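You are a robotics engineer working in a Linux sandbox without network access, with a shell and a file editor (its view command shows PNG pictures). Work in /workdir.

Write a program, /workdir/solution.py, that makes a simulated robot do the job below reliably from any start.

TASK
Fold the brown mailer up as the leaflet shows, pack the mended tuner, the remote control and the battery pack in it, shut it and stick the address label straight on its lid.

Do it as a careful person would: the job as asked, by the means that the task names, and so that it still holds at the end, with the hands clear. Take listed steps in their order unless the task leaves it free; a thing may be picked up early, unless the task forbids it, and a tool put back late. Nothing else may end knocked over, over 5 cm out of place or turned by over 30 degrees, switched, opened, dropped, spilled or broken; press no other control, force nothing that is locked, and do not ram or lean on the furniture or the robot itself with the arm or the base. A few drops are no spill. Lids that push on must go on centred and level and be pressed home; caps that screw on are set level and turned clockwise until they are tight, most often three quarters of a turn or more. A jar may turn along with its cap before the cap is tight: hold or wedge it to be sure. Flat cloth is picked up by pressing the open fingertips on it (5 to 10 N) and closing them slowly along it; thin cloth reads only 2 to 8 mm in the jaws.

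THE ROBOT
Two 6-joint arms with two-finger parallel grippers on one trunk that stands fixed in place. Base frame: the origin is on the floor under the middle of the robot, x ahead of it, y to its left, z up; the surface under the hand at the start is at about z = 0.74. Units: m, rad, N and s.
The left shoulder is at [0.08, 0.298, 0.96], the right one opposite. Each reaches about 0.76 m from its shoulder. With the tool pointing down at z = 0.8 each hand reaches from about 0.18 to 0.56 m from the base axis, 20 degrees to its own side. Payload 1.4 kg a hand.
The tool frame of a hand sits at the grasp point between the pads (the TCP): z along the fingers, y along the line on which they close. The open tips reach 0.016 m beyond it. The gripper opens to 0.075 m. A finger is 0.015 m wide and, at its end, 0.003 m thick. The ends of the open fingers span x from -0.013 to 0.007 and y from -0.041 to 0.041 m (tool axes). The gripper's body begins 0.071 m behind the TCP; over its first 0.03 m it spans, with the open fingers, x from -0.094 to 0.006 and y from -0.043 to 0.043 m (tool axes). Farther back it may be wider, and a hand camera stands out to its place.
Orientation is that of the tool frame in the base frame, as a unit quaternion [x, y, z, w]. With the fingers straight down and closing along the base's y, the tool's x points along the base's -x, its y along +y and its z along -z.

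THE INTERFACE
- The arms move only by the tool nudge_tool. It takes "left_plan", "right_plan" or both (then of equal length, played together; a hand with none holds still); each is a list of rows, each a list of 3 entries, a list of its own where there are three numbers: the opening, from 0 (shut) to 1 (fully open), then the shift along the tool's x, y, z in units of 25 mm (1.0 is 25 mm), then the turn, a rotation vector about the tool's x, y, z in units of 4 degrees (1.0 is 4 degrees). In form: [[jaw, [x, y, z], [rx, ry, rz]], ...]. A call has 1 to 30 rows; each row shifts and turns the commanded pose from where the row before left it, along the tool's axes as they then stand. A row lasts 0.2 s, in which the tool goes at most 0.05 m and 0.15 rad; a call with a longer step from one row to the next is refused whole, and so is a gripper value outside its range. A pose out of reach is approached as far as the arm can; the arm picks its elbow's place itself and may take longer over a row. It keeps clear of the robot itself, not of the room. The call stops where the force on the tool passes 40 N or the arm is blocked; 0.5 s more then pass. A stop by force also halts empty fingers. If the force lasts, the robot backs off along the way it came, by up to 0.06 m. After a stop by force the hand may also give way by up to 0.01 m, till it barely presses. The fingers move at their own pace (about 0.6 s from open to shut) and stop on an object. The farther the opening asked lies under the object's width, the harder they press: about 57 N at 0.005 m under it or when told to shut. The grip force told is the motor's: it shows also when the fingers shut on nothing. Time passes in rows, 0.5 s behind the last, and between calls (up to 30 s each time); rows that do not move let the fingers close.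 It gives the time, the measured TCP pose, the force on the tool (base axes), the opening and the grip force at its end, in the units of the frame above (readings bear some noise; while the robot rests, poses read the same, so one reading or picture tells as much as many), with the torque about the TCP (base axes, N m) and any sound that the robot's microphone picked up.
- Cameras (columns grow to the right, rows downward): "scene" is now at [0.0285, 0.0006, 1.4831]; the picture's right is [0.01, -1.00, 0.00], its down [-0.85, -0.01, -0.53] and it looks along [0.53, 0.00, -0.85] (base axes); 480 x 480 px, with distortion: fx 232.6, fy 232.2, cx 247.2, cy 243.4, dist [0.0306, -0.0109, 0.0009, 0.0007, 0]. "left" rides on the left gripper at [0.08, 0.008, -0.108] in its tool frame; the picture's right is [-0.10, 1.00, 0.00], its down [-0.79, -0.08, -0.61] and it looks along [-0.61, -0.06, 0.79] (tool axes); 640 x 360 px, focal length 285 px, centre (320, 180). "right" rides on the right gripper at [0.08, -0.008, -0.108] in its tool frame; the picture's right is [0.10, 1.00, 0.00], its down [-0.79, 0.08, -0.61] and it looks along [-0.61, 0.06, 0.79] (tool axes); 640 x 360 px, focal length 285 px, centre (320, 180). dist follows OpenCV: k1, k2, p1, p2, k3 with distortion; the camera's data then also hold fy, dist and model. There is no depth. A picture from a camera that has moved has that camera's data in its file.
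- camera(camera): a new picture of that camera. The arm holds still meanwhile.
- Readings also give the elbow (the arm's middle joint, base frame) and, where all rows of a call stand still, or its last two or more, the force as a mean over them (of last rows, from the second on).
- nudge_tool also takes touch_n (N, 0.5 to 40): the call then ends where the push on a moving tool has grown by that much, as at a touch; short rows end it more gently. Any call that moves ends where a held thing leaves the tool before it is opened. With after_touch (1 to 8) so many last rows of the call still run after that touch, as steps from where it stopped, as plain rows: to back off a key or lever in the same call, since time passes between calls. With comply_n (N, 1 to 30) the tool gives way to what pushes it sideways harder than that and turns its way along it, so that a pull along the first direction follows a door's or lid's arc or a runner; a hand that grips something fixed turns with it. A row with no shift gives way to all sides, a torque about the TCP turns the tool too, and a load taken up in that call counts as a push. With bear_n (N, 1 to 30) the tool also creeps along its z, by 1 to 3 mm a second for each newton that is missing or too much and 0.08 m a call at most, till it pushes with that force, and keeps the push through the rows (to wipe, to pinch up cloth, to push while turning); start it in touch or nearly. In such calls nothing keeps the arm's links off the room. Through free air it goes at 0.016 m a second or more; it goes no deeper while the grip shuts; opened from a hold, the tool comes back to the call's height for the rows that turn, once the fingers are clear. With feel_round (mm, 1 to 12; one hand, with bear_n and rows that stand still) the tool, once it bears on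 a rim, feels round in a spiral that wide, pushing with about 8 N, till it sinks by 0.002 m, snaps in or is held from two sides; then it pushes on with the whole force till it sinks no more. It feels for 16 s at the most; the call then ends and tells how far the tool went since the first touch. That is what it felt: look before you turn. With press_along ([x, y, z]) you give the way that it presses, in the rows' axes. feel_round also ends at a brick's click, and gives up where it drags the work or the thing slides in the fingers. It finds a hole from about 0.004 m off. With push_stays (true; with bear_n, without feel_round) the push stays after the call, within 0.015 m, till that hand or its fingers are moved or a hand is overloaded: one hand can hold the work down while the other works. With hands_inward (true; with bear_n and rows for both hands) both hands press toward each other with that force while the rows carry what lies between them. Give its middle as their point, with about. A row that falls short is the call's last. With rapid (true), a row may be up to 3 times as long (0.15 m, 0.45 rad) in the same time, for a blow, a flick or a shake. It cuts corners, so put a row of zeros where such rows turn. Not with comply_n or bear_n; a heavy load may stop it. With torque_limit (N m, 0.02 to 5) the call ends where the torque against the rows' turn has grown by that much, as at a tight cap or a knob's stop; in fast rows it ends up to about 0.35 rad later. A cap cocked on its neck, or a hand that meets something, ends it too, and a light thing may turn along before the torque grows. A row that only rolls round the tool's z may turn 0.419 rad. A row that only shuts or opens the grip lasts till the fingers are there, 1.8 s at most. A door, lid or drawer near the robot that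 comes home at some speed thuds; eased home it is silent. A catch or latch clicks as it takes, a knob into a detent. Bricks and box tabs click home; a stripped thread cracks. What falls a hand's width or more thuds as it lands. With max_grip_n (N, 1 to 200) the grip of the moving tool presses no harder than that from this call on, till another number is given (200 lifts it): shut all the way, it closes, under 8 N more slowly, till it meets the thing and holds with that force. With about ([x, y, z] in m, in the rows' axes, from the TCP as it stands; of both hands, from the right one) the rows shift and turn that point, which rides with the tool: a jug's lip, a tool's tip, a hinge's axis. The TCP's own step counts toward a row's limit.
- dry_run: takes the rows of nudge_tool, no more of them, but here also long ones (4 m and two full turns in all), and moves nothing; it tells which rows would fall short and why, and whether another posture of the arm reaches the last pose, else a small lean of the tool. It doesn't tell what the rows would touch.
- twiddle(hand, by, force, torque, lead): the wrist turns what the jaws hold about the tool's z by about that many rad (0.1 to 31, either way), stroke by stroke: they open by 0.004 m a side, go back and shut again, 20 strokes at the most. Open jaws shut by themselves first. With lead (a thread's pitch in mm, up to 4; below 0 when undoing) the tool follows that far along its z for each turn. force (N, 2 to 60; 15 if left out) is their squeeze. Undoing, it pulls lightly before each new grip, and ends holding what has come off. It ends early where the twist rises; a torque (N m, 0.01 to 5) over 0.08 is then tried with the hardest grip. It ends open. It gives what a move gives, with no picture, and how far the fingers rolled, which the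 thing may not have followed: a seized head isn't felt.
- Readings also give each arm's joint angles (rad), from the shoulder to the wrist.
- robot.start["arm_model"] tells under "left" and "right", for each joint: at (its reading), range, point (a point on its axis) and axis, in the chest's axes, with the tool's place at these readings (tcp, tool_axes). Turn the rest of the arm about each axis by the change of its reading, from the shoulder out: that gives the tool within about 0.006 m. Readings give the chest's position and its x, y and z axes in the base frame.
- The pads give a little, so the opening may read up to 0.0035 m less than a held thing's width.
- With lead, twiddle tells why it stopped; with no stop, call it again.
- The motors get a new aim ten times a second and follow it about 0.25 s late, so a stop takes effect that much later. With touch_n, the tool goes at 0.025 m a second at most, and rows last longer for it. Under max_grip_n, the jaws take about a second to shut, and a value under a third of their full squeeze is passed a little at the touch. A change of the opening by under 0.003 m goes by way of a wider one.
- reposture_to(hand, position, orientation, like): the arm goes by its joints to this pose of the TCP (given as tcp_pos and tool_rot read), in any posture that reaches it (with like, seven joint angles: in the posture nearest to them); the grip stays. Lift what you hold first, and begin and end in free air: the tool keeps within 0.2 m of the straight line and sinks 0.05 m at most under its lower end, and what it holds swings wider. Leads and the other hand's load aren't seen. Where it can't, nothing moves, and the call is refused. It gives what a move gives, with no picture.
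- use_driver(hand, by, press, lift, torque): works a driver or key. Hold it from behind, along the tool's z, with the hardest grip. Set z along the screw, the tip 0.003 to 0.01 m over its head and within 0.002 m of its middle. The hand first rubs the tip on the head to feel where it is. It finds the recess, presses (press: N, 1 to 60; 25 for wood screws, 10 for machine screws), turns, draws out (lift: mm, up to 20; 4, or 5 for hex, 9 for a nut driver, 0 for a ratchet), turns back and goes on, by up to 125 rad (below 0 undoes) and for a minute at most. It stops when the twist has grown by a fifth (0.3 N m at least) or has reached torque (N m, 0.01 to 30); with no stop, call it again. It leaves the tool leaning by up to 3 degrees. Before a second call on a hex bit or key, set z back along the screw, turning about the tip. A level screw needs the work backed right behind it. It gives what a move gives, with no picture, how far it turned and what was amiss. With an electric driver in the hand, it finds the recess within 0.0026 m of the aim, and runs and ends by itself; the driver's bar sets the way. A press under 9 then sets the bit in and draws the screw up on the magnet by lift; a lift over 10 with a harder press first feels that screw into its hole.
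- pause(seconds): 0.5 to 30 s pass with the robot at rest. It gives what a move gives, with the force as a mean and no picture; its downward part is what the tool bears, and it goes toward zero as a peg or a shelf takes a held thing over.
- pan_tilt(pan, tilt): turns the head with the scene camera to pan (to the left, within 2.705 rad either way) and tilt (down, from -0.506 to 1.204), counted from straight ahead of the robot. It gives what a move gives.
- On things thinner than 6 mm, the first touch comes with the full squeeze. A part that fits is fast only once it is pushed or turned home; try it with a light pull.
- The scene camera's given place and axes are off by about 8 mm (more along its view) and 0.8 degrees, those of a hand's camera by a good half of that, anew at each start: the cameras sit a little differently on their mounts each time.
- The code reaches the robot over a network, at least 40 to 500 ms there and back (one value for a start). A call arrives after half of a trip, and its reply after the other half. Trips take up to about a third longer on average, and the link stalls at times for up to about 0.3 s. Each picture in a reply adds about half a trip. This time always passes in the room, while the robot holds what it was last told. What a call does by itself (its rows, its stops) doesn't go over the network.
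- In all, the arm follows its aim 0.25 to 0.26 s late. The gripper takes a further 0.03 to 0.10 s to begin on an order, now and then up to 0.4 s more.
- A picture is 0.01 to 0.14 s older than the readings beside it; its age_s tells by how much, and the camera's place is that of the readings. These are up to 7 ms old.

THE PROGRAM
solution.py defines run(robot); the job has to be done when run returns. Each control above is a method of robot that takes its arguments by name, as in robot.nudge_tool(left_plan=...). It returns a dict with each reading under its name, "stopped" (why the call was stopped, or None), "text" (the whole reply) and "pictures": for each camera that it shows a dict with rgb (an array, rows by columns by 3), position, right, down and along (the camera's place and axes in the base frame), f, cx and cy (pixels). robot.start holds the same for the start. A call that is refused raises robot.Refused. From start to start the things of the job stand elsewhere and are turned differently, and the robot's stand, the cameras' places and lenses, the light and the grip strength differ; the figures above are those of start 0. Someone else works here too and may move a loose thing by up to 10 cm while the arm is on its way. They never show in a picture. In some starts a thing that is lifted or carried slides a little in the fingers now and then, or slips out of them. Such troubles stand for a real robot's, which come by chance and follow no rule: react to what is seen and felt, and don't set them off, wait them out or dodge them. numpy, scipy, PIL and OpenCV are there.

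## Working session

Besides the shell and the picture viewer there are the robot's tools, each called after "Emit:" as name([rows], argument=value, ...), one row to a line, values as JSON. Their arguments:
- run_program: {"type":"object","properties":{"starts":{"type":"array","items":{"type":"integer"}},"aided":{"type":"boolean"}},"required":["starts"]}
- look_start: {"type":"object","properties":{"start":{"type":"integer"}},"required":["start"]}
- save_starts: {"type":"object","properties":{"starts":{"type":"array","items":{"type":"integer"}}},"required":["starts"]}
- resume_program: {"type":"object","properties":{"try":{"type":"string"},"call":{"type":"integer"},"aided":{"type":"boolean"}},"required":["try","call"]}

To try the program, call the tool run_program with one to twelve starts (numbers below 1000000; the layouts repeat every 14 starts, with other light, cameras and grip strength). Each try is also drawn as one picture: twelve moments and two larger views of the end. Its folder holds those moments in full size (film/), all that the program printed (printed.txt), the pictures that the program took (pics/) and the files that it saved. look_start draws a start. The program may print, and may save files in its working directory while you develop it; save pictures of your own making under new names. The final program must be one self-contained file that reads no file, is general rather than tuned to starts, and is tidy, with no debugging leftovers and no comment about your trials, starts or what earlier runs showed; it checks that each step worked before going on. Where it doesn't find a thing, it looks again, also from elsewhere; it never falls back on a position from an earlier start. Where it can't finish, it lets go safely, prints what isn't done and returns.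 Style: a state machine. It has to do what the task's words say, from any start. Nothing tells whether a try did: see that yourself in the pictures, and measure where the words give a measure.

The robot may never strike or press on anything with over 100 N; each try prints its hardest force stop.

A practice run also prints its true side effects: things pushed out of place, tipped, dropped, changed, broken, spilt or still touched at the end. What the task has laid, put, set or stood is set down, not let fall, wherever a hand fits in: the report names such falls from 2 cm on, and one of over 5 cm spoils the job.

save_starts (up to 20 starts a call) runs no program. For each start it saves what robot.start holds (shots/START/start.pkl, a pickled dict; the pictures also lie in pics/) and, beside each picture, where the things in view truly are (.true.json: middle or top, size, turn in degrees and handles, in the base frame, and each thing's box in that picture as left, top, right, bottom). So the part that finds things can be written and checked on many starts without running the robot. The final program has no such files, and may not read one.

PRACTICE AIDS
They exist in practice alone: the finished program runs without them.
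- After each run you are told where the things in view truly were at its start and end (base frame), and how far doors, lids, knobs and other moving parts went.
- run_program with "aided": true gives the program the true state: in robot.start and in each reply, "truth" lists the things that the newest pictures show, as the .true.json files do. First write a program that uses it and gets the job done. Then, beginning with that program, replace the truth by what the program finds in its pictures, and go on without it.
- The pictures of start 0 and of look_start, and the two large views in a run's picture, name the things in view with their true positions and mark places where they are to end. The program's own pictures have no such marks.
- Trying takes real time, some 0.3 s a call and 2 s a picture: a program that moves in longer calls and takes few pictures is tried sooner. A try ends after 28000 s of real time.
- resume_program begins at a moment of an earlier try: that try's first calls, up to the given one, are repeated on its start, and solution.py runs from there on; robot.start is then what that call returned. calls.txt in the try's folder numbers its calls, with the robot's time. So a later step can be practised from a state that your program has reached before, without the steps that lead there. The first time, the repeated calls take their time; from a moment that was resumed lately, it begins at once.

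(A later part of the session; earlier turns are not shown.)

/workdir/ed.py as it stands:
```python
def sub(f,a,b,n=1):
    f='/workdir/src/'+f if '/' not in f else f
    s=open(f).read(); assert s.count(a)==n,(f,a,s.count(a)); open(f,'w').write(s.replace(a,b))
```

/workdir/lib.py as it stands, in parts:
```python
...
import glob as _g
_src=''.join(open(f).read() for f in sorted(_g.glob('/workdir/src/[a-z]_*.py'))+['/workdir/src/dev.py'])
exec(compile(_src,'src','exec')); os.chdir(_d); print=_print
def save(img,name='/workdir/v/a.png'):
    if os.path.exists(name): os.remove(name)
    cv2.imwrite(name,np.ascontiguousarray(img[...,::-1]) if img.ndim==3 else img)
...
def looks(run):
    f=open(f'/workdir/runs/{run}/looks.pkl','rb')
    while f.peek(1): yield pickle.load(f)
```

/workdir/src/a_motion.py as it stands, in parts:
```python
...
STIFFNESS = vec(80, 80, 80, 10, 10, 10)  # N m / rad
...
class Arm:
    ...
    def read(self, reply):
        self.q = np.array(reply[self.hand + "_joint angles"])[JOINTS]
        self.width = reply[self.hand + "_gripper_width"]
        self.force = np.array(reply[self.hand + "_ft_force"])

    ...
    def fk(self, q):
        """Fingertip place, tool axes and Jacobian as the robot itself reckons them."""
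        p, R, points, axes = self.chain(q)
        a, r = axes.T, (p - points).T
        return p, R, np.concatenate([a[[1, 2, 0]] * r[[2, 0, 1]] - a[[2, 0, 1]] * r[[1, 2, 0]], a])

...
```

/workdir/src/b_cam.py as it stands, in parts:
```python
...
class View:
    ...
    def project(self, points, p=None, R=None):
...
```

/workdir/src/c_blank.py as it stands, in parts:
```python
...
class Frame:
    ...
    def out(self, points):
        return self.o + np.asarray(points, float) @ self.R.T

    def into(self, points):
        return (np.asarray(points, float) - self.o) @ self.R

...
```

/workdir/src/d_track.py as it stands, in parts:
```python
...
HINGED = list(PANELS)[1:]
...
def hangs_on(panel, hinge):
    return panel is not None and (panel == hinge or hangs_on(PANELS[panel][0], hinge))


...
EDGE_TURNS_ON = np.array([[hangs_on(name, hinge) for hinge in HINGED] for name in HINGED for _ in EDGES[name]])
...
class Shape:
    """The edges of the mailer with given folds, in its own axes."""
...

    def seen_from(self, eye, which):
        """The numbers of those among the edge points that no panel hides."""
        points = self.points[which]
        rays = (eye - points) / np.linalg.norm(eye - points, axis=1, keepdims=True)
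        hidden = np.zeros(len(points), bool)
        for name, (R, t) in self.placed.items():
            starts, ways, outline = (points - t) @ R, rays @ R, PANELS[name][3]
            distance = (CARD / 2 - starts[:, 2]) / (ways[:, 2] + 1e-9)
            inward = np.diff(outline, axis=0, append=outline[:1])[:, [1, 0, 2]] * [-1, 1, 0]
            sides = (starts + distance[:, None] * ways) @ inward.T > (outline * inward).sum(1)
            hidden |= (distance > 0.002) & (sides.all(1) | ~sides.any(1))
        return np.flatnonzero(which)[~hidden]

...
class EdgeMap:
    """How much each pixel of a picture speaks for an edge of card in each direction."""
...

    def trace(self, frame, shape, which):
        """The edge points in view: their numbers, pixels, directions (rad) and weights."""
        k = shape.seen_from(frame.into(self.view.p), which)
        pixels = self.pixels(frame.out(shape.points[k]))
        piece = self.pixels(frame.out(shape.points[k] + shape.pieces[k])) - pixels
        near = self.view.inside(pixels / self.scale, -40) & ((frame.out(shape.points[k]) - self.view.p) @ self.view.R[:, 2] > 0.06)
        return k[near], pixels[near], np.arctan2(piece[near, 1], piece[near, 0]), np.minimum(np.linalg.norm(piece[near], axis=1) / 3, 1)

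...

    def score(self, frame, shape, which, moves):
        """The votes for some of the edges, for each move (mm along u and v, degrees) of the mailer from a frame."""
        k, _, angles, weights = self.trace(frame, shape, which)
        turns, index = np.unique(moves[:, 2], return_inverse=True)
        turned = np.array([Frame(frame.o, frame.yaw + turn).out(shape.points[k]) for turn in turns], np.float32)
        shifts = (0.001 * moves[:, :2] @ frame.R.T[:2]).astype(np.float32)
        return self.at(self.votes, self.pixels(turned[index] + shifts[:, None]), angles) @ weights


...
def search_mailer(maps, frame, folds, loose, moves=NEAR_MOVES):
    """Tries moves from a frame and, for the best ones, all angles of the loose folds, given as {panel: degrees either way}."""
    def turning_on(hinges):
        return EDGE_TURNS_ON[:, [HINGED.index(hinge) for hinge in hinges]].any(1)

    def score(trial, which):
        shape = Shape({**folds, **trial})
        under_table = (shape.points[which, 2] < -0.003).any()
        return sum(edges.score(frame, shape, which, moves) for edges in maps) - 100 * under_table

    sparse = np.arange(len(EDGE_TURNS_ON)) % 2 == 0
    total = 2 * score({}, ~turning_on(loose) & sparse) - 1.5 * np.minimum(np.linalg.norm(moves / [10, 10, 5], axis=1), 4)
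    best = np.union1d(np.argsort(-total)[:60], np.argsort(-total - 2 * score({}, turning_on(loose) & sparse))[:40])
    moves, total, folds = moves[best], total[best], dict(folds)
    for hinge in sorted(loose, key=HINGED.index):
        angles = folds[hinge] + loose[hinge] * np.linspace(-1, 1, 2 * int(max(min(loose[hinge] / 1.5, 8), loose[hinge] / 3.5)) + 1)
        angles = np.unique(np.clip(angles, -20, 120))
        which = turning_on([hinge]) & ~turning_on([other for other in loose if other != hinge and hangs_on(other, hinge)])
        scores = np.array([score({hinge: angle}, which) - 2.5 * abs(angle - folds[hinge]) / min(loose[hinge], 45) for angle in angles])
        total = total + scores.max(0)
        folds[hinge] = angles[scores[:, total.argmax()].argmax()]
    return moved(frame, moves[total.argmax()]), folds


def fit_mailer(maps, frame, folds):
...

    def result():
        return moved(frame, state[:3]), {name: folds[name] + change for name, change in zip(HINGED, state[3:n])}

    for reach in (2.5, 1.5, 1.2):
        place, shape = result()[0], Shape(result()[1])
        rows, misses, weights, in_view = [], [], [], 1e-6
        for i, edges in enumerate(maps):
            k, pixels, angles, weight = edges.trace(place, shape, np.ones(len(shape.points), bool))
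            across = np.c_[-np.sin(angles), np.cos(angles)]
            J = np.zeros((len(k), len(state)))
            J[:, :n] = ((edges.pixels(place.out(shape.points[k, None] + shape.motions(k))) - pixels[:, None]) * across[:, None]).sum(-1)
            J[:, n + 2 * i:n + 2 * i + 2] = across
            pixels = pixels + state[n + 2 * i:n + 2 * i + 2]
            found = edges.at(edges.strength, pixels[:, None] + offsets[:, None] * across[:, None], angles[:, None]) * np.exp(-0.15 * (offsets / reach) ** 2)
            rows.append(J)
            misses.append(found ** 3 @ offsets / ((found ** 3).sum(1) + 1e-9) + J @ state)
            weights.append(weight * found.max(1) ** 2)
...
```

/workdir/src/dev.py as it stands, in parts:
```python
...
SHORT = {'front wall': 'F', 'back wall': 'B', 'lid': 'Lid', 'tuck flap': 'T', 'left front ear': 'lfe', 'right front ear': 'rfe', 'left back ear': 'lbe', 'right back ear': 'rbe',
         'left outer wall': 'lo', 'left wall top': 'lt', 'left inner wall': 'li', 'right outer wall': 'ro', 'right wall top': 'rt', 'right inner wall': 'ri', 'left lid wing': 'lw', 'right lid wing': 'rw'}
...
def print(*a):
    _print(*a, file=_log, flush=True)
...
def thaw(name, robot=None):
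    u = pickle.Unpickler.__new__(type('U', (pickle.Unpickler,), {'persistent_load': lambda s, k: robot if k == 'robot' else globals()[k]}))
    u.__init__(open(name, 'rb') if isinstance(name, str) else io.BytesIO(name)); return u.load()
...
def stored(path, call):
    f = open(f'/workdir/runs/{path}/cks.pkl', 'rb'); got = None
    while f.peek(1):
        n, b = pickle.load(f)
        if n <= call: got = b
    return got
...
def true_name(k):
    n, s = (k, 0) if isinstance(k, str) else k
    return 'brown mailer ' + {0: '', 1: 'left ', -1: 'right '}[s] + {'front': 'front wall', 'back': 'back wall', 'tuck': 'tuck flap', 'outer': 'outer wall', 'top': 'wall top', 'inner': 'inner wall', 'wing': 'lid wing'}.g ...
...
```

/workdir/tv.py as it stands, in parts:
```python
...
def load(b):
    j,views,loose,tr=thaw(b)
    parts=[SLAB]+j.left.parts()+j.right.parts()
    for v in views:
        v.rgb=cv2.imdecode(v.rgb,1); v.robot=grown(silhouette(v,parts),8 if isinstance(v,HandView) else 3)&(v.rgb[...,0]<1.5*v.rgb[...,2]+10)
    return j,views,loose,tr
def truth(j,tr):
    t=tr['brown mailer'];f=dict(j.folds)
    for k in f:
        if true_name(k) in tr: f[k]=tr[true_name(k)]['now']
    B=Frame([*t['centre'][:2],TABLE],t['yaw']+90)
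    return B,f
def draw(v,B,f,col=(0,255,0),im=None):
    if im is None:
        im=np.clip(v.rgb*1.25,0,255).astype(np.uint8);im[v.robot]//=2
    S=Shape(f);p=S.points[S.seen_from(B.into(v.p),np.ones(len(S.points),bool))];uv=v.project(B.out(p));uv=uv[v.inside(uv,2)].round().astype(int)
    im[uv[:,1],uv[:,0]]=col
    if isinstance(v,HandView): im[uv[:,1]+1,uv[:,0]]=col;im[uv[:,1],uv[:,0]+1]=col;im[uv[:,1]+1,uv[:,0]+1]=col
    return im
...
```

```bash
cd /workdir && cp src/d_track.py /tmp/d_track_099.py && python3 - <<'E'
from ed import sub
f='src/d_track.py'
sub(f,'''    def seen_from(self, eye, which):
        """The numbers of those among the edge points that no panel hides."""
        points = self.points[which]
''','''    def seen_from(self, eye):
        """The numbers of the edge points that no panel hides."""
        points = self.points
''')
sub(f,"return np.flatnonzero(which)[~hidden]","return np.flatnonzero(~hidden)")
sub(f,'''    def trace(self, frame, shape, which):
        """The edge points in view: their numbers, pixels, directions (rad) and weights."""
        k = shape.seen_from(frame.into(self.view.p), which)
''','''    def trace(self, frame, shape):
        """The edge points in view: their numbers, pixels, directions (rad) and lengths."""
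        k = shape.seen_from(frame.into(self.view.p))
''')
sub(f,"np.arctan2(piece[near, 1], piece[near, 0]), np.minimum(np.linalg.norm(piece[near], axis=1) / 3, 1)","np.arctan2(piece[near, 1], piece[near, 0]), np.linalg.norm(piece[near], axis=1)")
sub(f,'''    def score(self, frame, shape, which, moves):
        """The votes for some of the edges, for each move (mm along u and v, degrees) of the mailer from a frame."""
        k, _, angles, weights = self.trace(frame, shape, which)
''','''    def score(self, frame, shape, which, moves, stride):
        """The votes for some of the edges, for each move (mm along u and v, degrees) of the mailer from a frame. Edges that fall together count once."""
        k, *traced = self.trace(frame, shape)
        k, pixels, angles, lengths = [column[which[k]] for column in (k, *traced)]
        places, ways = (pixels @ [1, 1j]).astype(np.complex64), np.exp(-1j * angles).astype(np.complex64)
        apart = (places[::stride, None] - places) * ways
        together = (np.abs(apart.real) <= lengths / 2) & (np.abs(apart.imag) < 2) & (np.abs((ways[::stride, None] * ways.conj()).imag) < 0.4)
        k, angles, weights = k[::stride], angles[::stride], np.minimum(lengths[::stride] / 3, 1) / together.sum(1)
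''')
sub(f,'''    def score(trial, which):
        shape = Shape({**folds, **trial})
        under_table = (shape.points[which, 2] < -0.003).any()
        return sum(edges.score(frame, shape, which, moves) for edges in maps) - 100 * under_table

    sparse = np.arange(len(EDGE_TURNS_ON)) % 2 == 0
    total = 2 * score({}, ~turning_on(loose) & sparse) - 1.5 * np.minimum(np.linalg.norm(moves / [10, 10, 5], axis=1), 4)
    best = np.union1d(np.argsort(-total)[:60], np.argsort(-total - 2 * score({}, turning_on(loose) & sparse))[:40])
    moves, total, folds = moves[best], total[best], dict(folds)
    for hinge in sorted(loose, key=HINGED.index):
''','''    def score(trial, which, stride=1):
        shape = Shape({**folds, **trial})
        under_table = (shape.points[which & turning_on(trial), 2] < -0.003).any()
        return stride * sum(edges.score(frame, shape, which, moves, stride) for edges in maps) - 100 * under_table

    hinges = sorted(loose, key=HINGED.index)
    total = score({}, ~turning_on(hinges), 2) - 1.5 * np.minimum(np.linalg.norm(moves / [10, 10, 5], axis=1), 4)
    best = np.union1d(np.argsort(-total)[:30], np.argsort(-total - score({}, turning_on(hinges), 2))[:20])
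    moves, total, folds = moves[best], total[best], dict(folds)
    for i, hinge in enumerate(hinges):
''')
sub(f,'''        which = turning_on([hinge]) & ~turning_on([other for other in loose if other != hinge and hangs_on(other, hinge)])
        scores = np.array([score({hinge: angle}, which) - 2.5 * abs(angle - folds[hinge]) / min(loose[hinge], 45) for angle in angles])
        total = total + scores.max(0)
''','''        scores = np.array([score({hinge: angle}, ~turning_on(hinges[i + 1:])) - 2.5 * abs(angle - folds[hinge]) / loose[hinge] for angle in angles])
        total = total + scores.max(0) - score({}, ~turning_on(hinges[i:]))
''')
sub(f,'''            k, pixels, angles, weight = edges.trace(place, shape, np.ones(len(shape.points), bool))
''','''            k, pixels, angles, lengths = edges.trace(place, shape)
            weight = np.minimum(lengths / 3, 1)
''')
sub('tv.py',"S.seen_from(B.into(v.p),np.ones(len(S.points),bool))","S.seen_from(B.into(v.p))")
E
python3 tw.py $(cd runs; ls -d 099_*)
```

```text
assess+9 back earl 5/9 32#499:49/90 32#541:-1/90 39#305:9/90 39#334:9/90
assess+9 back earr 4/4 
assess+9 front earl 9/9 
assess+9 front earr 8/11 32#499:56/90 32#541:63/90 32#588:-9/90
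assess+9 tuck 3/3 
assess+9 wingl 8/10 39#305:84/98 39#334:120/98
assess+9 wingr 3/3 
bend_lid_wings+16 wingl 4/4 
bend_lid_wings+16 wingr 4/4 
bend_tuck+3 wingl 4/4 
bend_tuck+3 wingr 4/4 
fold_ear+13 back earl 9/10 41#238:45/86
fold_ear+13 back earr 15/15 
fold_ear+13 front earl 8/10 37#231:9/-5 41#226:38/-2
fold_ear+13 front earr 12/13 37#156:52/93
raise_side+25 outerl 4/10 29#331:31/2 31#278:27/1 33#270:-1/34 35#280:2/36 36#285:-1/36 41#250:20/2
raise_side+25 outerr 2/5 32#361:-1/38 35#353:2/35 38#376:-1/37
retake_wing+13 wingl 5/9 31#347:38/1 31#376:41/1 34#192:52/-3 34#252:56/-3
roll_side+20 topl 4/7 29#343:113/133 38#303:63/26 39#277:88/-13
roll_side+20 topr 5/5 
square_back_wall+23 front 9/10 37#216:81/88
take_wing+3 wingl 10/11 33#127:13/29
172.32122993469238 31Traceback (most recent call last):
  File "<stdin>", line 62, in <module>
  File "/workdir/ed.py", line 3, in sub
    s=open(f).read(); assert s.count(a)==n,(f,a,s.count(a)); open(f,'w').write(s.replace(a,b))
      ~~~~^^^
FileNotFoundError: [Errno 2] No such file or directory: '/workdir/src/tv.py'
```

```bash
cd /workdir && cat ed.py; sed -i 's/S.seen_from(B.into(v.p),np.ones(len(S.points),bool))/S.seen_from(B.into(v.p))/' tv.py; cat > ow.py <<'E'
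"""ow.py RUN:call:panel ... : wide search overlay (green found, red truth)"""
from tv import *
rows=[]
INV={SHORT[true_name(k)[13:]]:k for k in HINGED}
for a in sys.argv[1:]:
    r,c,p=a.split(':');p=INV[p]
    for n,tag,b in looks(r if '_' in r else '099_start'+r):
        if n!=int(c): continue
        j,views,loose,tr=load(b);T,tf=truth(j,tr);M=[EdgeMap(v) for v in views]
        B,f=search_mailer(M,j.box,{**j.folds,p:45},{'back':6,'lid':10,p:75})
        print(a,tag,{k:(round(f[k]),round(tf[k])) for k in f if abs(f[k]-tf[k])>4})
        ims=[draw(v,B,f,im=draw(v,B,{**f,p:tf[p]},(255,0,0))) for v in views]
        c=views[2].project(B.out((0.04,0,0.08))).astype(int)
        rows.append(np.hstack([ims[0][::-1,::-1],ims[1][::-1,::-1],cv2.resize(ims[2][c[1]-60:c[1]+60,c[0]-80:c[0]+80],None,fx=3,fy=3,interpolation=cv2.INTER_CUBIC)]));break
save(np.vstack(rows))
E
python3 ow.py 33:270:lo 31:278:lo 41:226:lfe 31:347:lw
```

```text
def sub(f,a,b,n=1):
    f='/workdir/src/'+f if '/' not in f else f
    s=open(f).read(); assert s.count(a)==n,(f,a,s.count(a)); open(f,'w').write(s.replace(a,b))
33:270:lo raise_side+25 {('outer', 1): (-1, 34), ('back ear', -1): (60, 91)}
31:278:lo raise_side+25 {('front ear', 1): (83, -1), ('back ear', 1): (87, 50), ('outer', 1): (27, 1), ('top', 1): (0, 33), ('inner', 1): (0, 10), ('back ear', -1): (62, 93)}
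41:226:lfe fold_ear+13 {('front ear', 1): (38, -2), ('front ear', -1): (92, 97), ('back ear', -1): (62, 96)}
31:347:lw retake_wing+13 {('front ear', 1): (85, 0), ('top', 1): (52, 60), ('wing', 1): (38, 1)}
```

View /workdir/v/a.png

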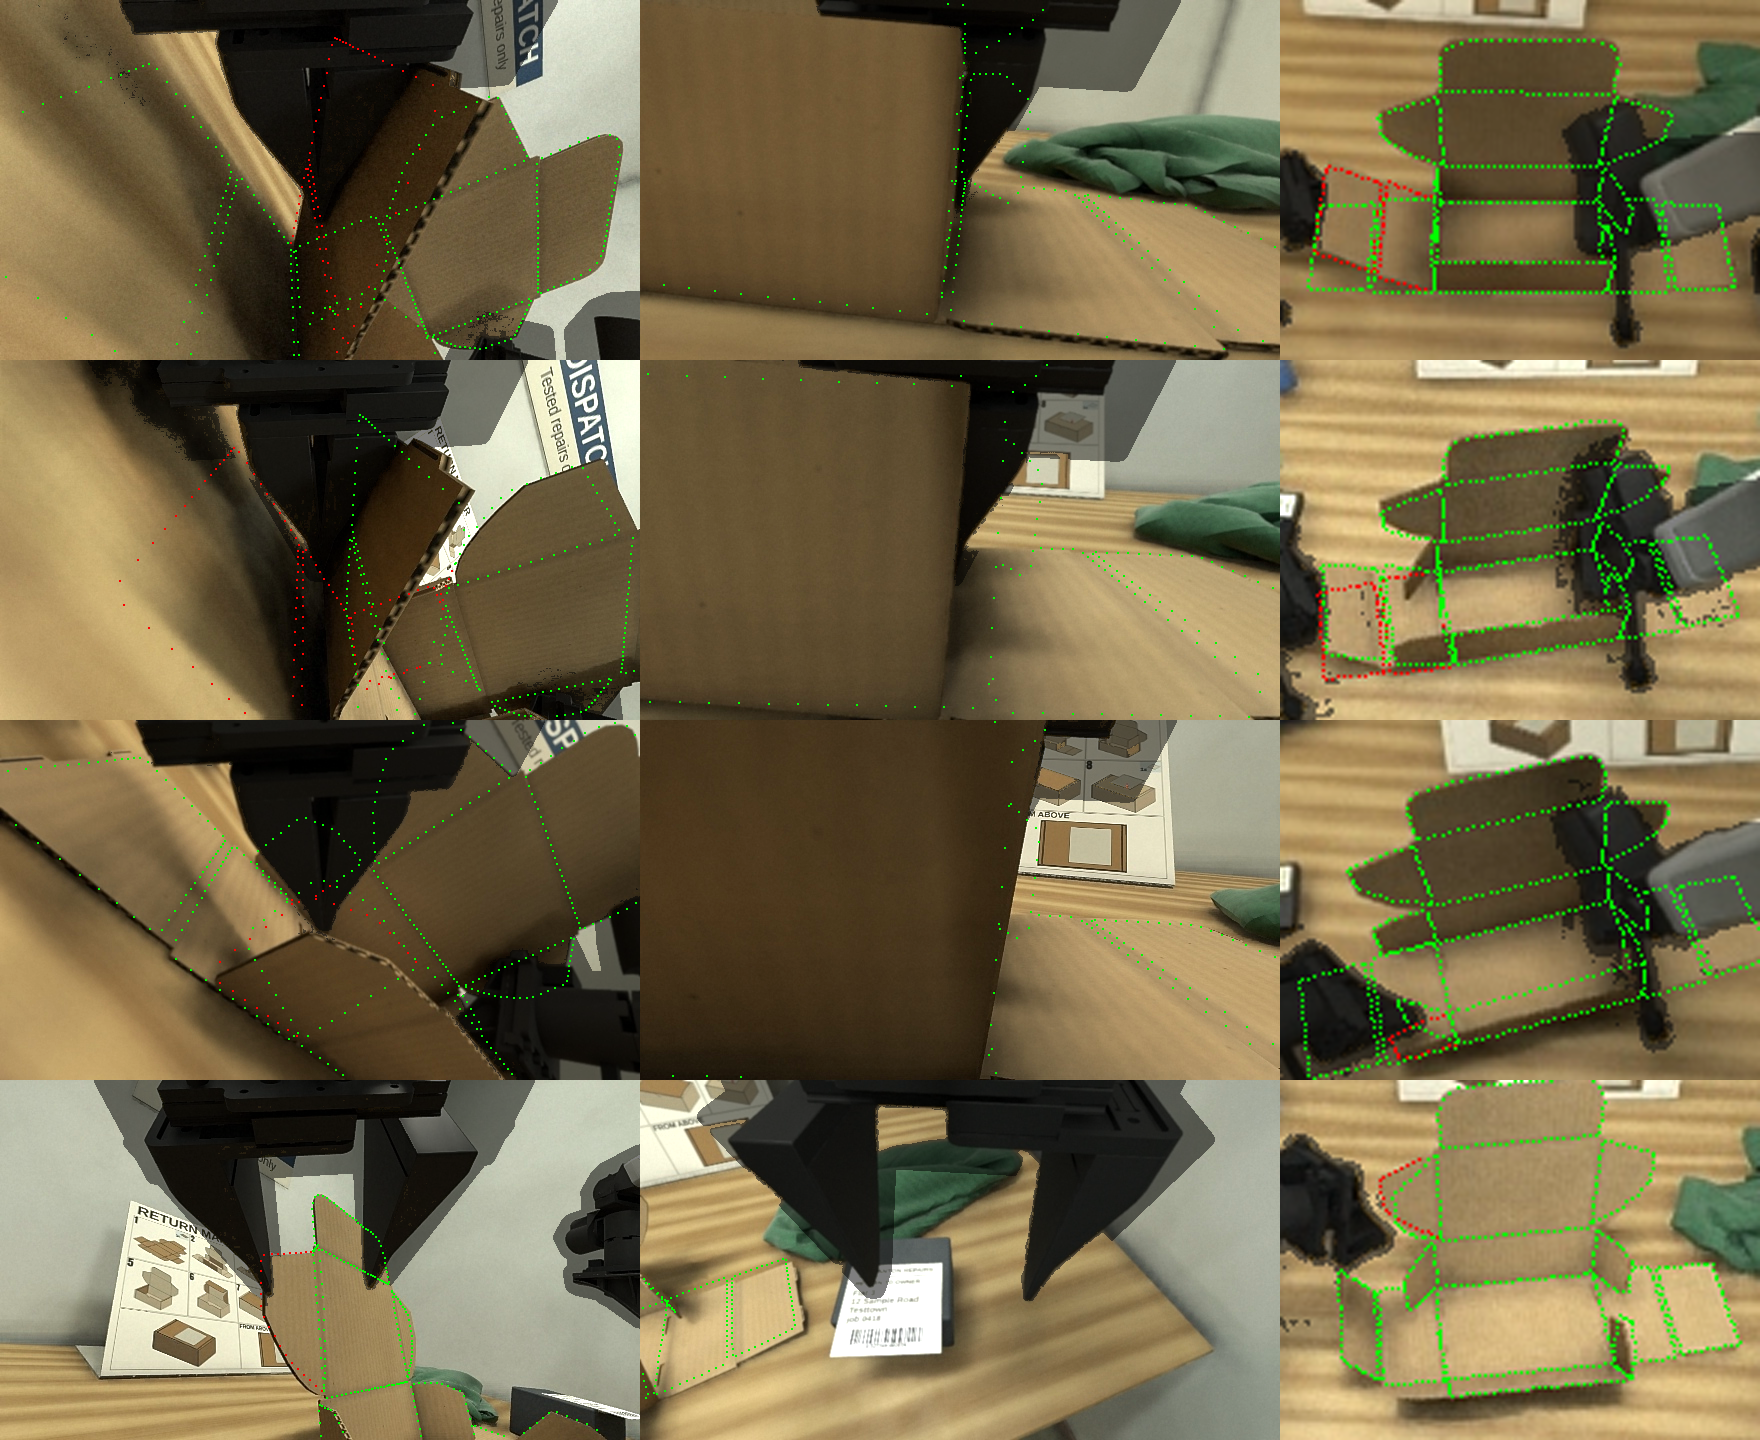

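```bash
cd /workdir && cp src/d_track.py old/d_track_once.py && cp /tmp/d_track_099.py src/d_track.py && python3 - <<'E'
from ed import sub
sub('./lib.py',"_src=''.join(open(f).read() for f in","_src=''.join(open(os.environ.get('TRACK',f) if f.endswith('d_track.py') else f).read() for f in")
sub('./lib.py',"exec(compile","for _a in os.environ.get('SUBS','').split(';;'):\n    if _a: _x,_y=_a.split('=>'); assert _x in _src,_x; _src=_src.replace(_x,_y)\nexec(compile")
sub('./tv.py',"S.seen_from(B.into(v.p))","S.seen_from(B.into(v.p),*[np.ones(len(S.points),bool)][:S.seen_from.__code__.co_argcount-2])")
E
grep -E 'FIND|^survey|^## ' runs/099_start30/log.txt | head -12 | cut -c1-150; echo; grep -E 'FIND|^pack|^## (pack|check_in|reach_in|turn_t)' runs/099_start32/log.txt | tail -n +4 | head -22 | cut -c1-150; echo; awk '/^## peel_label/{c=1} /^## press_label/{exit} c' runs/099_start33/log.txt | cut -c1-150 | head -24
```

```text
## survey call 0 t 0 11:26:26
   FIND mended scene m1.20 [596. 285.] 5.0 err(2,0,-2.0) z0.749 t0
   FIND batter scene m1.12 [741. 185.] 25.0 err(1,2,-1.0) z0.748 t0
   FIND batter left m0.64 [671. 211.] 60.0 err(-69,28,34.0) z0.748 t0
   FIND batter left m0.56 [304. 209.] 20.0 err(-436,26,-6.0) z0.748 t0
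   FIND batter left m0.55 [608. 209.] 75.0 err(-132,26,-41.0) z0.748 t0
   FIND batter left m0.43 [684. 333.] 70.0 err(-56,150,44.0) z0.748 t0
survey: the battery pack is not to be seen
## FAILED survey
## release call 61 t 111 11:29:02
## survey call 66 t 123 11:29:12
   FIND mended scene m1.19 [598. 285.] 5.0 err(4,0,-2.0) z0.749 t0

   FIND remote left m1.36 [309. 252.] -4.0 err(-2,4,1.0) z0.748 t0
   FIND mended left m1.61 [510. 196.] -36.0 err(1,4,1.0) z0.749 t0
## turn_tray call 396 t 743 11:48:27
## pack call 414 t 776 11:49:05
   FIND mended scene m1.44 [352. 313.] 0.0 err(0,5,-1.0) z0.749 t0
   FIND mended left m1.56 [346. 312.] 2.5 err(-6,4,1.5) z0.749 t0
## check_inside call 434 t 812 11:49:42
   FIND mended left m1.41 [420. -25.] -53.3 err(-1,3,-1.3) z0.752 t0
## pack call 438 t 820 11:49:48
   FIND batter scene m1.58 [657. 283.] -40.0 err(3,4,4.0) z0.748 t0
   FIND batter left m1.78 [660. 281.] -45.0 err(6,2,-1.0) z0.748 t0
## check_inside call 459 t 863 11:50:28
   FIND batter left m0.52 [471. -81.] -56.0 err(2,-3,-4.0) z0.751 t0
## pack call 463 t 872 11:50:35
   FIND batter scene m1.10 [476. -77.] -50.0 err(7,1,2.0) z0.751 t0
   FIND batter left m0.61 [465. 176.] 40.0 err(-4,254,2.0) z0.751 t0
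   FIND batter left m0.61 [315. 186.] 72.5 err(-154,264,34.5) z0.751 t0
   FIND batter left m0.63 [607. 353.] -67.5 err(138,431,-15.5) z0.751 t0
   FIND batter left m0.49 [648. 590.] -66.0 err(179,668,-14.0) z0.751 t0
pack: the battery pack is not to be seen
## reach_in call 500 t 937 11:51:33
## check_inside call 501 t 941 11:51:35

## peel_label call 592 t 844 11:51:37
   FIND addres scene m1.56 [ 346. -388.] -3.0 err(2,-3,0.0) z0.815 t0
#595 view_feeder+1: (451,-55)y17  | re(1,0,-2)F(-4,2,0)
   FIND addres right m1.77 [ 340. -387.] -3.0 err(-4,-2,0.0) z0.815 t0
#598 peel_label+6: (449,-58)y19  | re(-1,0,-3)F(2,-2,1)
#599 peel_label+7: (449,-58)y19  | re(-1,2,-5)F(-1,-1,2)
#600 peel_label+8: (449,-58)y19  | re(-9,2,-4)F(-3,2,0)
#601 peel_label+9: (449,-58)y19  | re(3,-2,-1)F(3,-2,0)
#602 peel_label+12: (449,-58)y19  | re(2,-5,0)F(-2,4,-6)
#603 peel_label+12: (449,-58)y19  | re(2,-6,0)F(-2,6,-8)
#604 peel_label+12: (449,-58)y19  | re(1,-6,0)F(0,5,-12)
#605 peel_label+12: (449,-58)y19  | re(2,-5,0)F(3,5,-12)
#606 peel_label+12: (449,-58)y19  | re(2,-6,0)F(1,8,-12)
#607 peel_label+12: (449,-58)y19  | re(0,-7,0)F(1,7,-13)
#608 peel_label+15: (449,-58)y19  | re(3,-4,5)F(-1,-1,-1)
## lay_label call 608 t 871 11:52:02
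#609 lay_label+7: (449,-58)y19  | le(0,-1,-6)F(-3,3,-1)
   LOOK#613 lay_label+8 q0.33 1.4s mv(7,1,0) err(9,0,-0.4) rw=90/103
#614 lay_label+10: (449,-58)y19  | re(-3,0,-6)F(1,1,2)
#615 lay_label+11: (449,-58)y19  | re(3,-3,4)F(-1,-2,4)
   FIND laid p left m1.12 [492. -75.] 20.9 
#618 lay_label+19: (449,-58)y19  | re(5,-7,4)F(4,-1,-2)
   FIND laid p left m1.12 [484. -72.] 17.4 
#621 lay_label+19: (449,-58)y19  | re(7,-8,5)F(4,0,-1)
```

```bash
cd /workdir && for s in 35 36 38; do echo == $s; grep -E 'peel_label\+(9|12|15)|addres right' runs/099_start$s/log.txt | cut -d'|' -f2 | tr '\n' ' '; echo; done; for r in runs/09[5-8]_*; do grep -q 'peel_label+12' $r/log.txt && echo $r && grep -E 'peel_label\+(9|12|15)|addres right' $r/log.txt | cut -d'|' -f2 | tr '\n' ' ' && echo; done; python3 - <<'E'
from lib import *
for run,a,b in (('099_start33',600,609),):
    for c in range(a,b):
        j,tr,n=thaw(stored(run,c))
        f=[t for k,t in tr.items() if 'feeder' in k or k=='address label']
        r=j.right; q=r.q; J=r.fk(r.q_goal)[2]; give=J[:3].T@r.goal.push/STIFFNESS
        print(n,[(t['name'][:9],np.round(t['centre'],3).tolist(),t['yaw'],t['tilt']) for t in f],np.degrees(q).round(),give.round(2),np.linalg.norm((J@give).reshape(2,3),axis=1).round(3))
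E
ls runs/099_start33
```

```text
== 35
   FIND addres right m1.69 [ 282. -460.] -10.0 err(-2,2,0.0) z0.815 t0  re(2,1,-2)F(2,-4,0)  re(2,-2,-1)F(1,6,-6)  re(8,-33,10)F(1,0,0)  re(13,-58,25)F(0,0,-3)  re(-3,2,-2)F(-1,0,-1) 
== 36
   FIND addres right m1.63 [ 265. -475.] 1.0 err(-0,-2,1.0) z0.815 t0  re(3,-1,-1)F(2,-4,0)  re(3,-4,-1)F(2,7,-6)  re(4,-4,0)F(1,9,-6)  re(3,-6,0)F(1,7,-9)  re(3,-6,0)F(1,8,-9)  re(3,-7,0)F(0,9,-10)  re(3,-7,0)F(2,8,-9)  re(-3,-3,2)F(-1,0,-2) 
== 38
   FIND addres right m1.60 [ 295. -361.] -11.5 err(-2,-2,0.5) z0.815 t0  re(1,-2,0)F(5,-2,0)  re(2,-5,2)F(-2,4,-6)  re(2,-4,1)F(-2,3,-5)  re(3,-5,2)F(0,6,-9)  re(3,-5,2)F(3,7,-11)  re(2,-6,2)F(2,6,-10)  re(2,-6,2)F(1,9,-10)  re(-2,0,-1)F(-1,-1,-2) 
600 [('address l', [0.344, -0.385, 0.826], -93.0, 0), ('label fee', [0.377, -0.387, 0.777], -93.0, 0)] [-23.  -4. 143.  25.  83.  68.] [0. 0. 0. 0. 0. 0.] [0. 0.]
601 [('address l', [0.344, -0.385, 0.831], -93.0, 0), ('label fee', [0.377, -0.387, 0.777], -93.0, 0)] [-24.  -7. 147.  21.  82.  66.] [0. 0. 0. 0. 0. 0.] [0. 0.]
602 [('address l', [0.344, -0.385, 0.831], -93.0, 0), ('label fee', [0.377, -0.387, 0.777], -93.0, 0)] [-23.  -3. 142.  27.  85.  67.] [-0.02 -0.02 -0.03 -0.07  0.05  0.01] [0.037 0.13 ]
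603 [('address l', [0.344, -0.385, 0.831], -93.0, 0), ('label fee', [0.377, -0.387, 0.777], -93.0, 0)] [-23.  -3. 141.  27.  85.  67.] [-0.02 -0.03 -0.03 -0.08  0.06  0.01] [0.046 0.162]
604 [('address l', [0.344, -0.385, 0.831], -93.0, 0), ('label fee', [0.377, -0.387, 0.777], -93.0, 0)] [-23.  -3. 141.  27.  85.  67.] [-0.02 -0.03 -0.04 -0.1   0.08  0.01] [0.055 0.194]
605 [('address l', [0.344, -0.386, 0.831], -93.0, 0), ('label fee', [0.377, -0.387, 0.777], -93.0, 0)] [-23.  -3. 141.  27.  85.  67.] [-0.03 -0.04 -0.05 -0.12  0.09  0.01] [0.064 0.227]
606 [('address l', [0.343, -0.387, 0.831], -92.0, 0), ('label fee', [0.376, -0.387, 0.778], -92.0, 0)] [-23.  -3. 141.  27.  85.  67.] [-0.03 -0.04 -0.06 -0.13  0.1   0.01] [0.073 0.259]
607 [('address l', [0.343, -0.387, 0.831], -92.0, 0), ('label fee', [0.376, -0.388, 0.778], -92.0, 0)] [-23.  -3. 141.  27.  85.  67.] [-0.04 -0.05 -0.06 -0.15  0.11  0.01] [0.082 0.292]
608 [('address l', [0.333, -0.385, 0.902], -96.0, 71), ('label fee', [0.314, -0.382, 0.777], -91.0, 0)] [-22. -13. 124.  54.  85.  68.] [0. 0. 0. 0. 0. 0.] [0. 0.]
calls.txt
cks.pkl
film
film.png
log.txt
looks.pkl
pics
printed.txt
solution.py
```

```bash
cd /workdir && ls -d runs/07[0-7]* | tr '\n' ' '; echo; for r in runs/075* runs/076*; do echo == $r; grep -v '^   ' $r/log.txt | cut -c1-170 | sed -n '4,16p'; done 2>/dev/null | head -80; tail -32 runs/073*/solution.py | head -40 | cut -c1-200
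```

```text
runs/070_start12 runs/071_start12 runs/072_start12 runs/073_start12 runs/074_start0 runs/074_start12 runs/074_start2 runs/074_start9 runs/075_start0 runs/075_start12 runs/075_start2 runs/075_start5 runs/076_start12 runs/077_start12 
== runs/075_start0
10 7 [-0.0064  0.0369  0.0208] [-5.  1. -1.] 0.0 [([0.394, -0.341, 0.831], 0, -92.0), ([0.427, -0.342, 0.777], 0, -92.0)]
12 10 [-0.0074  0.0387  0.0194] [-2.  3. -9.] 0.0 [([0.394, -0.341, 0.831], 0, -92.0), ([0.427, -0.342, 0.777], 0, -92.0)]
14 12 [-0.0073  0.0381  0.0194] [ -2.   5. -10.] 0.0 [([0.394, -0.341, 0.831], 0, -92.0), ([0.427, -0.342, 0.777], 0, -92.0)]
16 14 [-0.0058  0.0367  0.0233] [-5.  6. -3.] 0.0 [([0.395, -0.342, 0.836], 12, -93.0), ([0.427, -0.342, 0.777], 0, -92.0)]
18 up [-0.0038  0.0389  0.1168] [-0. -1. -2.] 0.0 [([0.381, -0.34, 0.895], 80, -96.0), ([0.427, -0.342, 0.777], 0, -92.0)]
21 up [0.1046 0.1412 0.1208] [ 1. -1.  2.] 0.0 [([0.506, -0.235, 0.92], 52, -97.0), ([0.427, -0.342, 0.777], 0, -92.0)]
== runs/075_start12
10 7 [-0.0033  0.0428  0.0179] [  4.   0. -12.] 0.0002 [([0.364, -0.433, 0.831], 0, -68.0), ([0.388, -0.421, 0.777], 0, -68.0)]
12 10 [-0.0031  0.0431  0.0183] [  4.   0. -13.] 0.0002 [([0.364, -0.433, 0.831], 0, -68.0), ([0.388, -0.421, 0.777], 0, -68.0)]
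14 12 [-0.0034  0.0437  0.0182] [  3.   0. -14.] 0.0002 [([0.364, -0.433, 0.831], 0, -68.0), ([0.388, -0.421, 0.778], 0, -68.0)]
16 14 [-0.003   0.0433  0.0192] [  3.  -2. -14.] 0.0002 [([0.364, -0.433, 0.831], 0, -68.0), ([0.388, -0.421, 0.778], 0, -68.0)]
18 16 [-0.0019  0.0433  0.0214] [  4.  -1. -16.] 0.0002 [([0.365, -0.433, 0.833], 1, -68.0), ([0.389, -0.421, 0.778], 1, -68.0)]
20 18 [-0.0017  0.0439  0.0217] [  4.  -3. -16.] 0.0002 [([0.365, -0.432, 0.833], 1, -68.0), ([0.389, -0.42, 0.779], 1, -68.0)]
22 20 [-0.0003  0.0439  0.0238] [  4.  -2. -16.] 0.0002 [([0.366, -0.432, 0.834], 2, -68.0), ([0.389, -0.42, 0.78], 2, -68.0)]
24 23 [0.0018 0.0441 0.0276] [  4.  -3. -17.] 0.0002 [([0.368, -0.43, 0.836], 4, -69.0), ([0.39, -0.419, 0.782], 4, -69.0)]
26 26 [0.0035 0.0466 0.0299] [  5.  -3. -18.] 0.0002 [([0.368, -0.429, 0.838], 5, -70.0), ([0.39, -0.419, 0.783], 5, -70.0)]
28 up [-0.0075  0.0409  0.1157] [ 0.  0. -3.] 0.0002 [([0.335, -0.444, 0.897], 78, -71.0), ([0.386, -0.419, 0.777], 0, -70.0)]
31 up [0.0981 0.1405 0.1196] [ 1. -3.  1.] 0.0002 [([0.409, -0.311, 0.903], 57, -76.0), ([0.386, -0.419, 0.777], 0, -70.0)]
== runs/075_start2
10 7 [0.0001 0.0413 0.0179] [ 1. -1. -8.] 0.0 [([0.368, -0.366, 0.831], 0, -98.0), ([0.401, -0.368, 0.777], 0, -98.0)]
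12 10 [0.0001 0.0413 0.0179] [ 0. -2. -9.] 0.0 [([0.369, -0.366, 0.832], 0, -98.0), ([0.401, -0.368, 0.778], 0, -98.0)]
14 12 [0.0007 0.0422 0.0185] [ -0.  -1. -10.] 0.0 [([0.369, -0.366, 0.832], 0, -98.0), ([0.401, -0.368, 0.778], 0, -98.0)]
16 14 [0.0009 0.0422 0.0189] [ -1.  -2. -14.] 0.0 [([0.369, -0.366, 0.832], 0, -98.0), ([0.401, -0.368, 0.778], 0, -98.0)]
18 16 [0.0026 0.0418 0.0214] [ -1.  -2. -13.] 0.0 [([0.371, -0.366, 0.834], 2, -98.0), ([0.402, -0.368, 0.779], 2, -98.0)]
20 18 [0.0052 0.0423 0.0252] [ -2.  -2. -13.] 0.0 [([0.374, -0.366, 0.837], 4, -98.0), ([0.404, -0.368, 0.781], 4, -98.0)]
22 20 [0.008  0.0424 0.0286] [ -3.  -2. -12.] 0.0 [([0.376, -0.367, 0.839], 6, -98.0), ([0.405, -0.369, 0.783], 6, -98.0)]
24 23 [0.0131 0.0427 0.0343] [ -2.  -2. -11.] 0.0 [([0.381, -0.367, 0.842], 9, -98.0), ([0.407, -0.369, 0.786], 9, -98.0)]
26 26 [0.0192 0.0427 0.0405] [ -3.  -2. -12.] 0.0 [([0.387, -0.368, 0.846], 13, -98.0), ([0.411, -0.369, 0.789], 13, -98.0)]
28 up [-0.0047  0.0406  0.1167] [-2. -0. -3.] 0.0 [([0.348, -0.361, 0.899], 83, -98.0), ([0.398, -0.366, 0.777], 0, -98.0)]
31 up [0.1056 0.1406 0.1225] [0. 0. 2.] 0.0 [([0.485, -0.281, 0.905], 55, -103.0), ([0.398, -0.366, 0.777], 0, -98.0)]
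== runs/075_start5
10 7 [-0.0046 -0.0399  0.0175] [-4.  1. -3.] 0.0 [([0.345, -0.385, 0.831], 0, -93.0), ([0.377, -0.387, 0.777], 0, -93.0)]
12 10 [-0.0047 -0.0391  0.0177] [-1.  0. -9.] 0.0 [([0.345, -0.385, 0.831], 0, -93.0), ([0.377, -0.387, 0.778], 0, -93.0)]
14 12 [-0.0047 -0.0399  0.0181] [ -2.   1. -13.] 0.0 [([0.345, -0.385, 0.832], 0, -93.0), ([0.377, -0.387, 0.778], 0, -93.0)]
16 14 [-0.0049 -0.0397  0.0184] [ -1.  -1. -13.] 0.0 [([0.345, -0.385, 0.832], 0, -93.0), ([0.377, -0.387, 0.778], 0, -93.0)]
18 16 [-0.0025 -0.0393  0.0213] [ -2.   1. -14.] 0.0 [([0.347, -0.385, 0.834], 2, -93.0), ([0.378, -0.387, 0.779], 2, -93.0)]
20 18 [ 0.0003 -0.0396  0.0248] [ -1.  -0. -13.] 0.0 [([0.35, -0.385, 0.836], 3, -93.0), ([0.379, -0.387, 0.781], 3, -93.0)]
22 20 [ 0.0012 -0.0395  0.0267] [ -3.   1. -12.] 0.0 [([0.351, -0.385, 0.837], 4, -93.0), ([0.38, -0.387, 0.782], 4, -93.0)]
24 23 [ 0.0073 -0.0395  0.0335] [ -3.   1. -11.] 0.0 [([0.357, -0.385, 0.842], 9, -93.0), ([0.383, -0.387, 0.786], 9, -93.0)]
26 26 [ 0.0119 -0.0391  0.0382] [ -1.   0. -13.] 0.0 [([0.362, -0.386, 0.845], 12, -93.0), ([0.386, -0.387, 0.789], 12, -93.0)]
28 up [-0.0029 -0.0371  0.1199] [-1.  2. -2.] 0.0 [([0.333, -0.384, 0.898], 82, -95.0), ([0.356, -0.389, 0.777], 0, -97.0)]
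31 up [0.1044 0.06   0.121 ] [-0. -2.  2.] 0.0 [([0.457, -0.294, 0.913], 54, -91.0), ([0.356, -0.389, 0.777], 0, -97.0)]
== runs/076_start12
341 10 [-0.0083  0.0499  0.0211] [-4.  7. -6.] 0.0002 [([0.369, -0.433, 0.831], 0, -68.0), ([0.388, -0.421, 0.777], 0, -68.0)]
343 12 [-0.001   0.0419  0.0401] [-0.  0. -2.] 0.0 [([0.379, -0.439, 0.842], 28, -75.0), ([0.388, -0.421, 0.777], 0, -68.0)]
345 up [-0.0035  0.0525  0.1185] [ 1. -3. -0.] 0.0002 [([0.365, -0.433, 0.913], 24, -75.0), ([0.388, -0.421, 0.777], 0, -68.0)]
348 over [-0.0091  0.0495  0.089 ] [-1. -0. -3.] 0.0 [([0.399, -0.019, 0.897], 42, -86.0), ([0.397, 0.001, 0.741], 0, -99.0)]
350 0.05 [-0.0062  0.0449  0.0497] [-0.  0.  3.] 0.0 [([0.401, -0.024, 0.862], 43, -86.0), ([0.397, 0.001, 0.741], 0, -99.0)]
352 0.038 [-0.004   0.048   0.0404] [ 0. -2.  3.] 0.0 [([0.403, -0.021, 0.858], 44, -86.0), ([0.397, 0.001, 0.741], 0, -99.0)]
354 0.025 [-0.0058  0.0453  0.039 ] [ 3. -0.  5.] 0.0 [([0.401, -0.025, 0.858], 46, -87.0), ([0.397, 0.001, 0.742], 0, -100.0)]
356 0.012 [-0.0033  0.0467  0.0429] [-0. -6. 10.] 0.0002 [([0.402, -0.026, 0.861], 48, -89.0), ([0.398, 0.003, 0.741], 0, -100.0)]
358 0.002 [-0.0021  0.0476  0.0439] [-1. -7. 16.] 0.0002 [([0.403, -0.027, 0.863], 49, -90.0), ([0.398, 0.003, 0.741], 0, -100.0)]
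360 open [-0.007   0.0499  0.042 ] [ 2. -1.  2.] 0.015 [([0.401, -0.022, 0.838], 20, -99.0), ([0.398, 0.003, 0.741], 0, -100.0)]
362 out [-0.0375  0.0491  0.0402] [ 3.  1. -3.] 0.0147 [([0.372, -0.014, 0.837], 19, -96.0), ([0.382, 0.001, 0.741], 0, -107.0)]
364 out [-0.0517  0.0449  0.055 ] [ 2.  1. -3.] 0.015 [([0.354, -0.015, 0.847], 28, -95.0), ([0.382, 0.001, 0.741], 0, -107.0)]
369 press [ 0.016  -0.0014  0.0132] [ 2.  1. 17.] 0.0 [([0.445, -0.012, 0.841], 4, -8.0), ([0.388, -0.421, 0.777], 0, -68.0), ([0.382, 0.001, 0.741], 0, -107.0)]
    return got
def resume(robot, path, call=None):
    spy = Spy(robot); fresh = dict(TR)
    j, tr, spy.n = thaw(stored(path, call) if call else '/workdir/runs/' + path + '.pkl', spy); TR.update(tr); TR.update(fresh)
    spy.n = call or spy.n; j.__dict__.pop('views', None)
    if hasattr(type(robot), 'adopt'): robot.adopt(j)
    return j
def retrack(j):
    if hasattr(type(j.robot.r),'adopt'): return
    t=TR['brown mailer']
    if not hasattr(j,'bias'): j.bias=(j.box.o[:2]-t['centre'][:2],j.box.yaw-t['yaw'])
    j.box=Frame([*(j.bias[0]+t['centre'][:2]),TABLE],j.bias[1]+t['yaw'])
def run(robot):
    j=Job(Spy(robot));L,R=j.left,j.right;j.box=Frame([0.4,0,TABLE],0)
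    j.move({R:Pose((0.3,-0.36,0.92),ori(30,10),0.04)},speed=0.2);j.look()
    t=TR['address label'];F=Frame(t['centre'],t['yaw']+90);F=Frame(F.out([-0.0167,0,0]),F.yaw)
    def P(an,be,jaw=0,push=(0,0,0),r=0.018,by=(0,0,0),T=np.eye(3)):
        Rt=F.R@T@rot(Y,be)@ori(0,90,90);f=-np.sign(Rt[:,1]@F.R@vec(sind(be),0,cosd(be)));d=vec(-cosd(an),0,sind(an))
        return Pose(F.out((r+0.014)*d+by)+0.014*Rt[:,2]-f*jaw/2*Rt[:,1],Rt,jaw,F.R@vec(*push))
    def see(tag):
        j.look(R);print(j.robot.n,tag,F.into(R.now.p),(F.R.T@R.force).round(),R.width,[(TR[k]['centre'],TR[k]['tilt']) for k in ('address label','label feeder')])
        return abs(np.linalg.norm(vec(*TR['address label']['centre'][:2])-TR['label feeder']['centre'][:2])-0.0323)>0.005 or abs(TR['address label']['tilt']-TR['label feeder']['tilt'])>3
    j.move({R:P(10,55,0.04,by=(-0.03,0,0.03))},{R:P(10,55,0.04,by=(-0.03,0,0))})
    j.move(*[{R:P(an,55,0.04)} for an in (10,30,45)],speed=0.03)
    j.move({R:P(50,55)},speed=0.02,rest=3);see('shut')
    for tag,keys in (('up',[P(50,55,0,(-4,0,7))]),('side',[P(50,55,0,(0,6,3)),P(50,55,0,(0,-6,3))]),('roll',[P(50,55,0,(0,0,5),T=rot(X,a)) for a in (15,-15)]),('yaw',[P(50,55,0,(0,0,5),T=rot(Z,a)) for
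        j.move(*[{R:k} for k in keys],speed=0.05,rest=3)
        if see(tag): break
    else:
        j.move({R:P(50,55,0,(-2,0,7))});j.take(j.robot.pause(seconds=20))
        if not see('wait'): return
    j.move({R:P(50,55,by=(0,0,0.04))},speed=0.04);see('lift');j.move({R:P(50,55,by=(0,0,0.1))},speed=0.04);see('lift')
```

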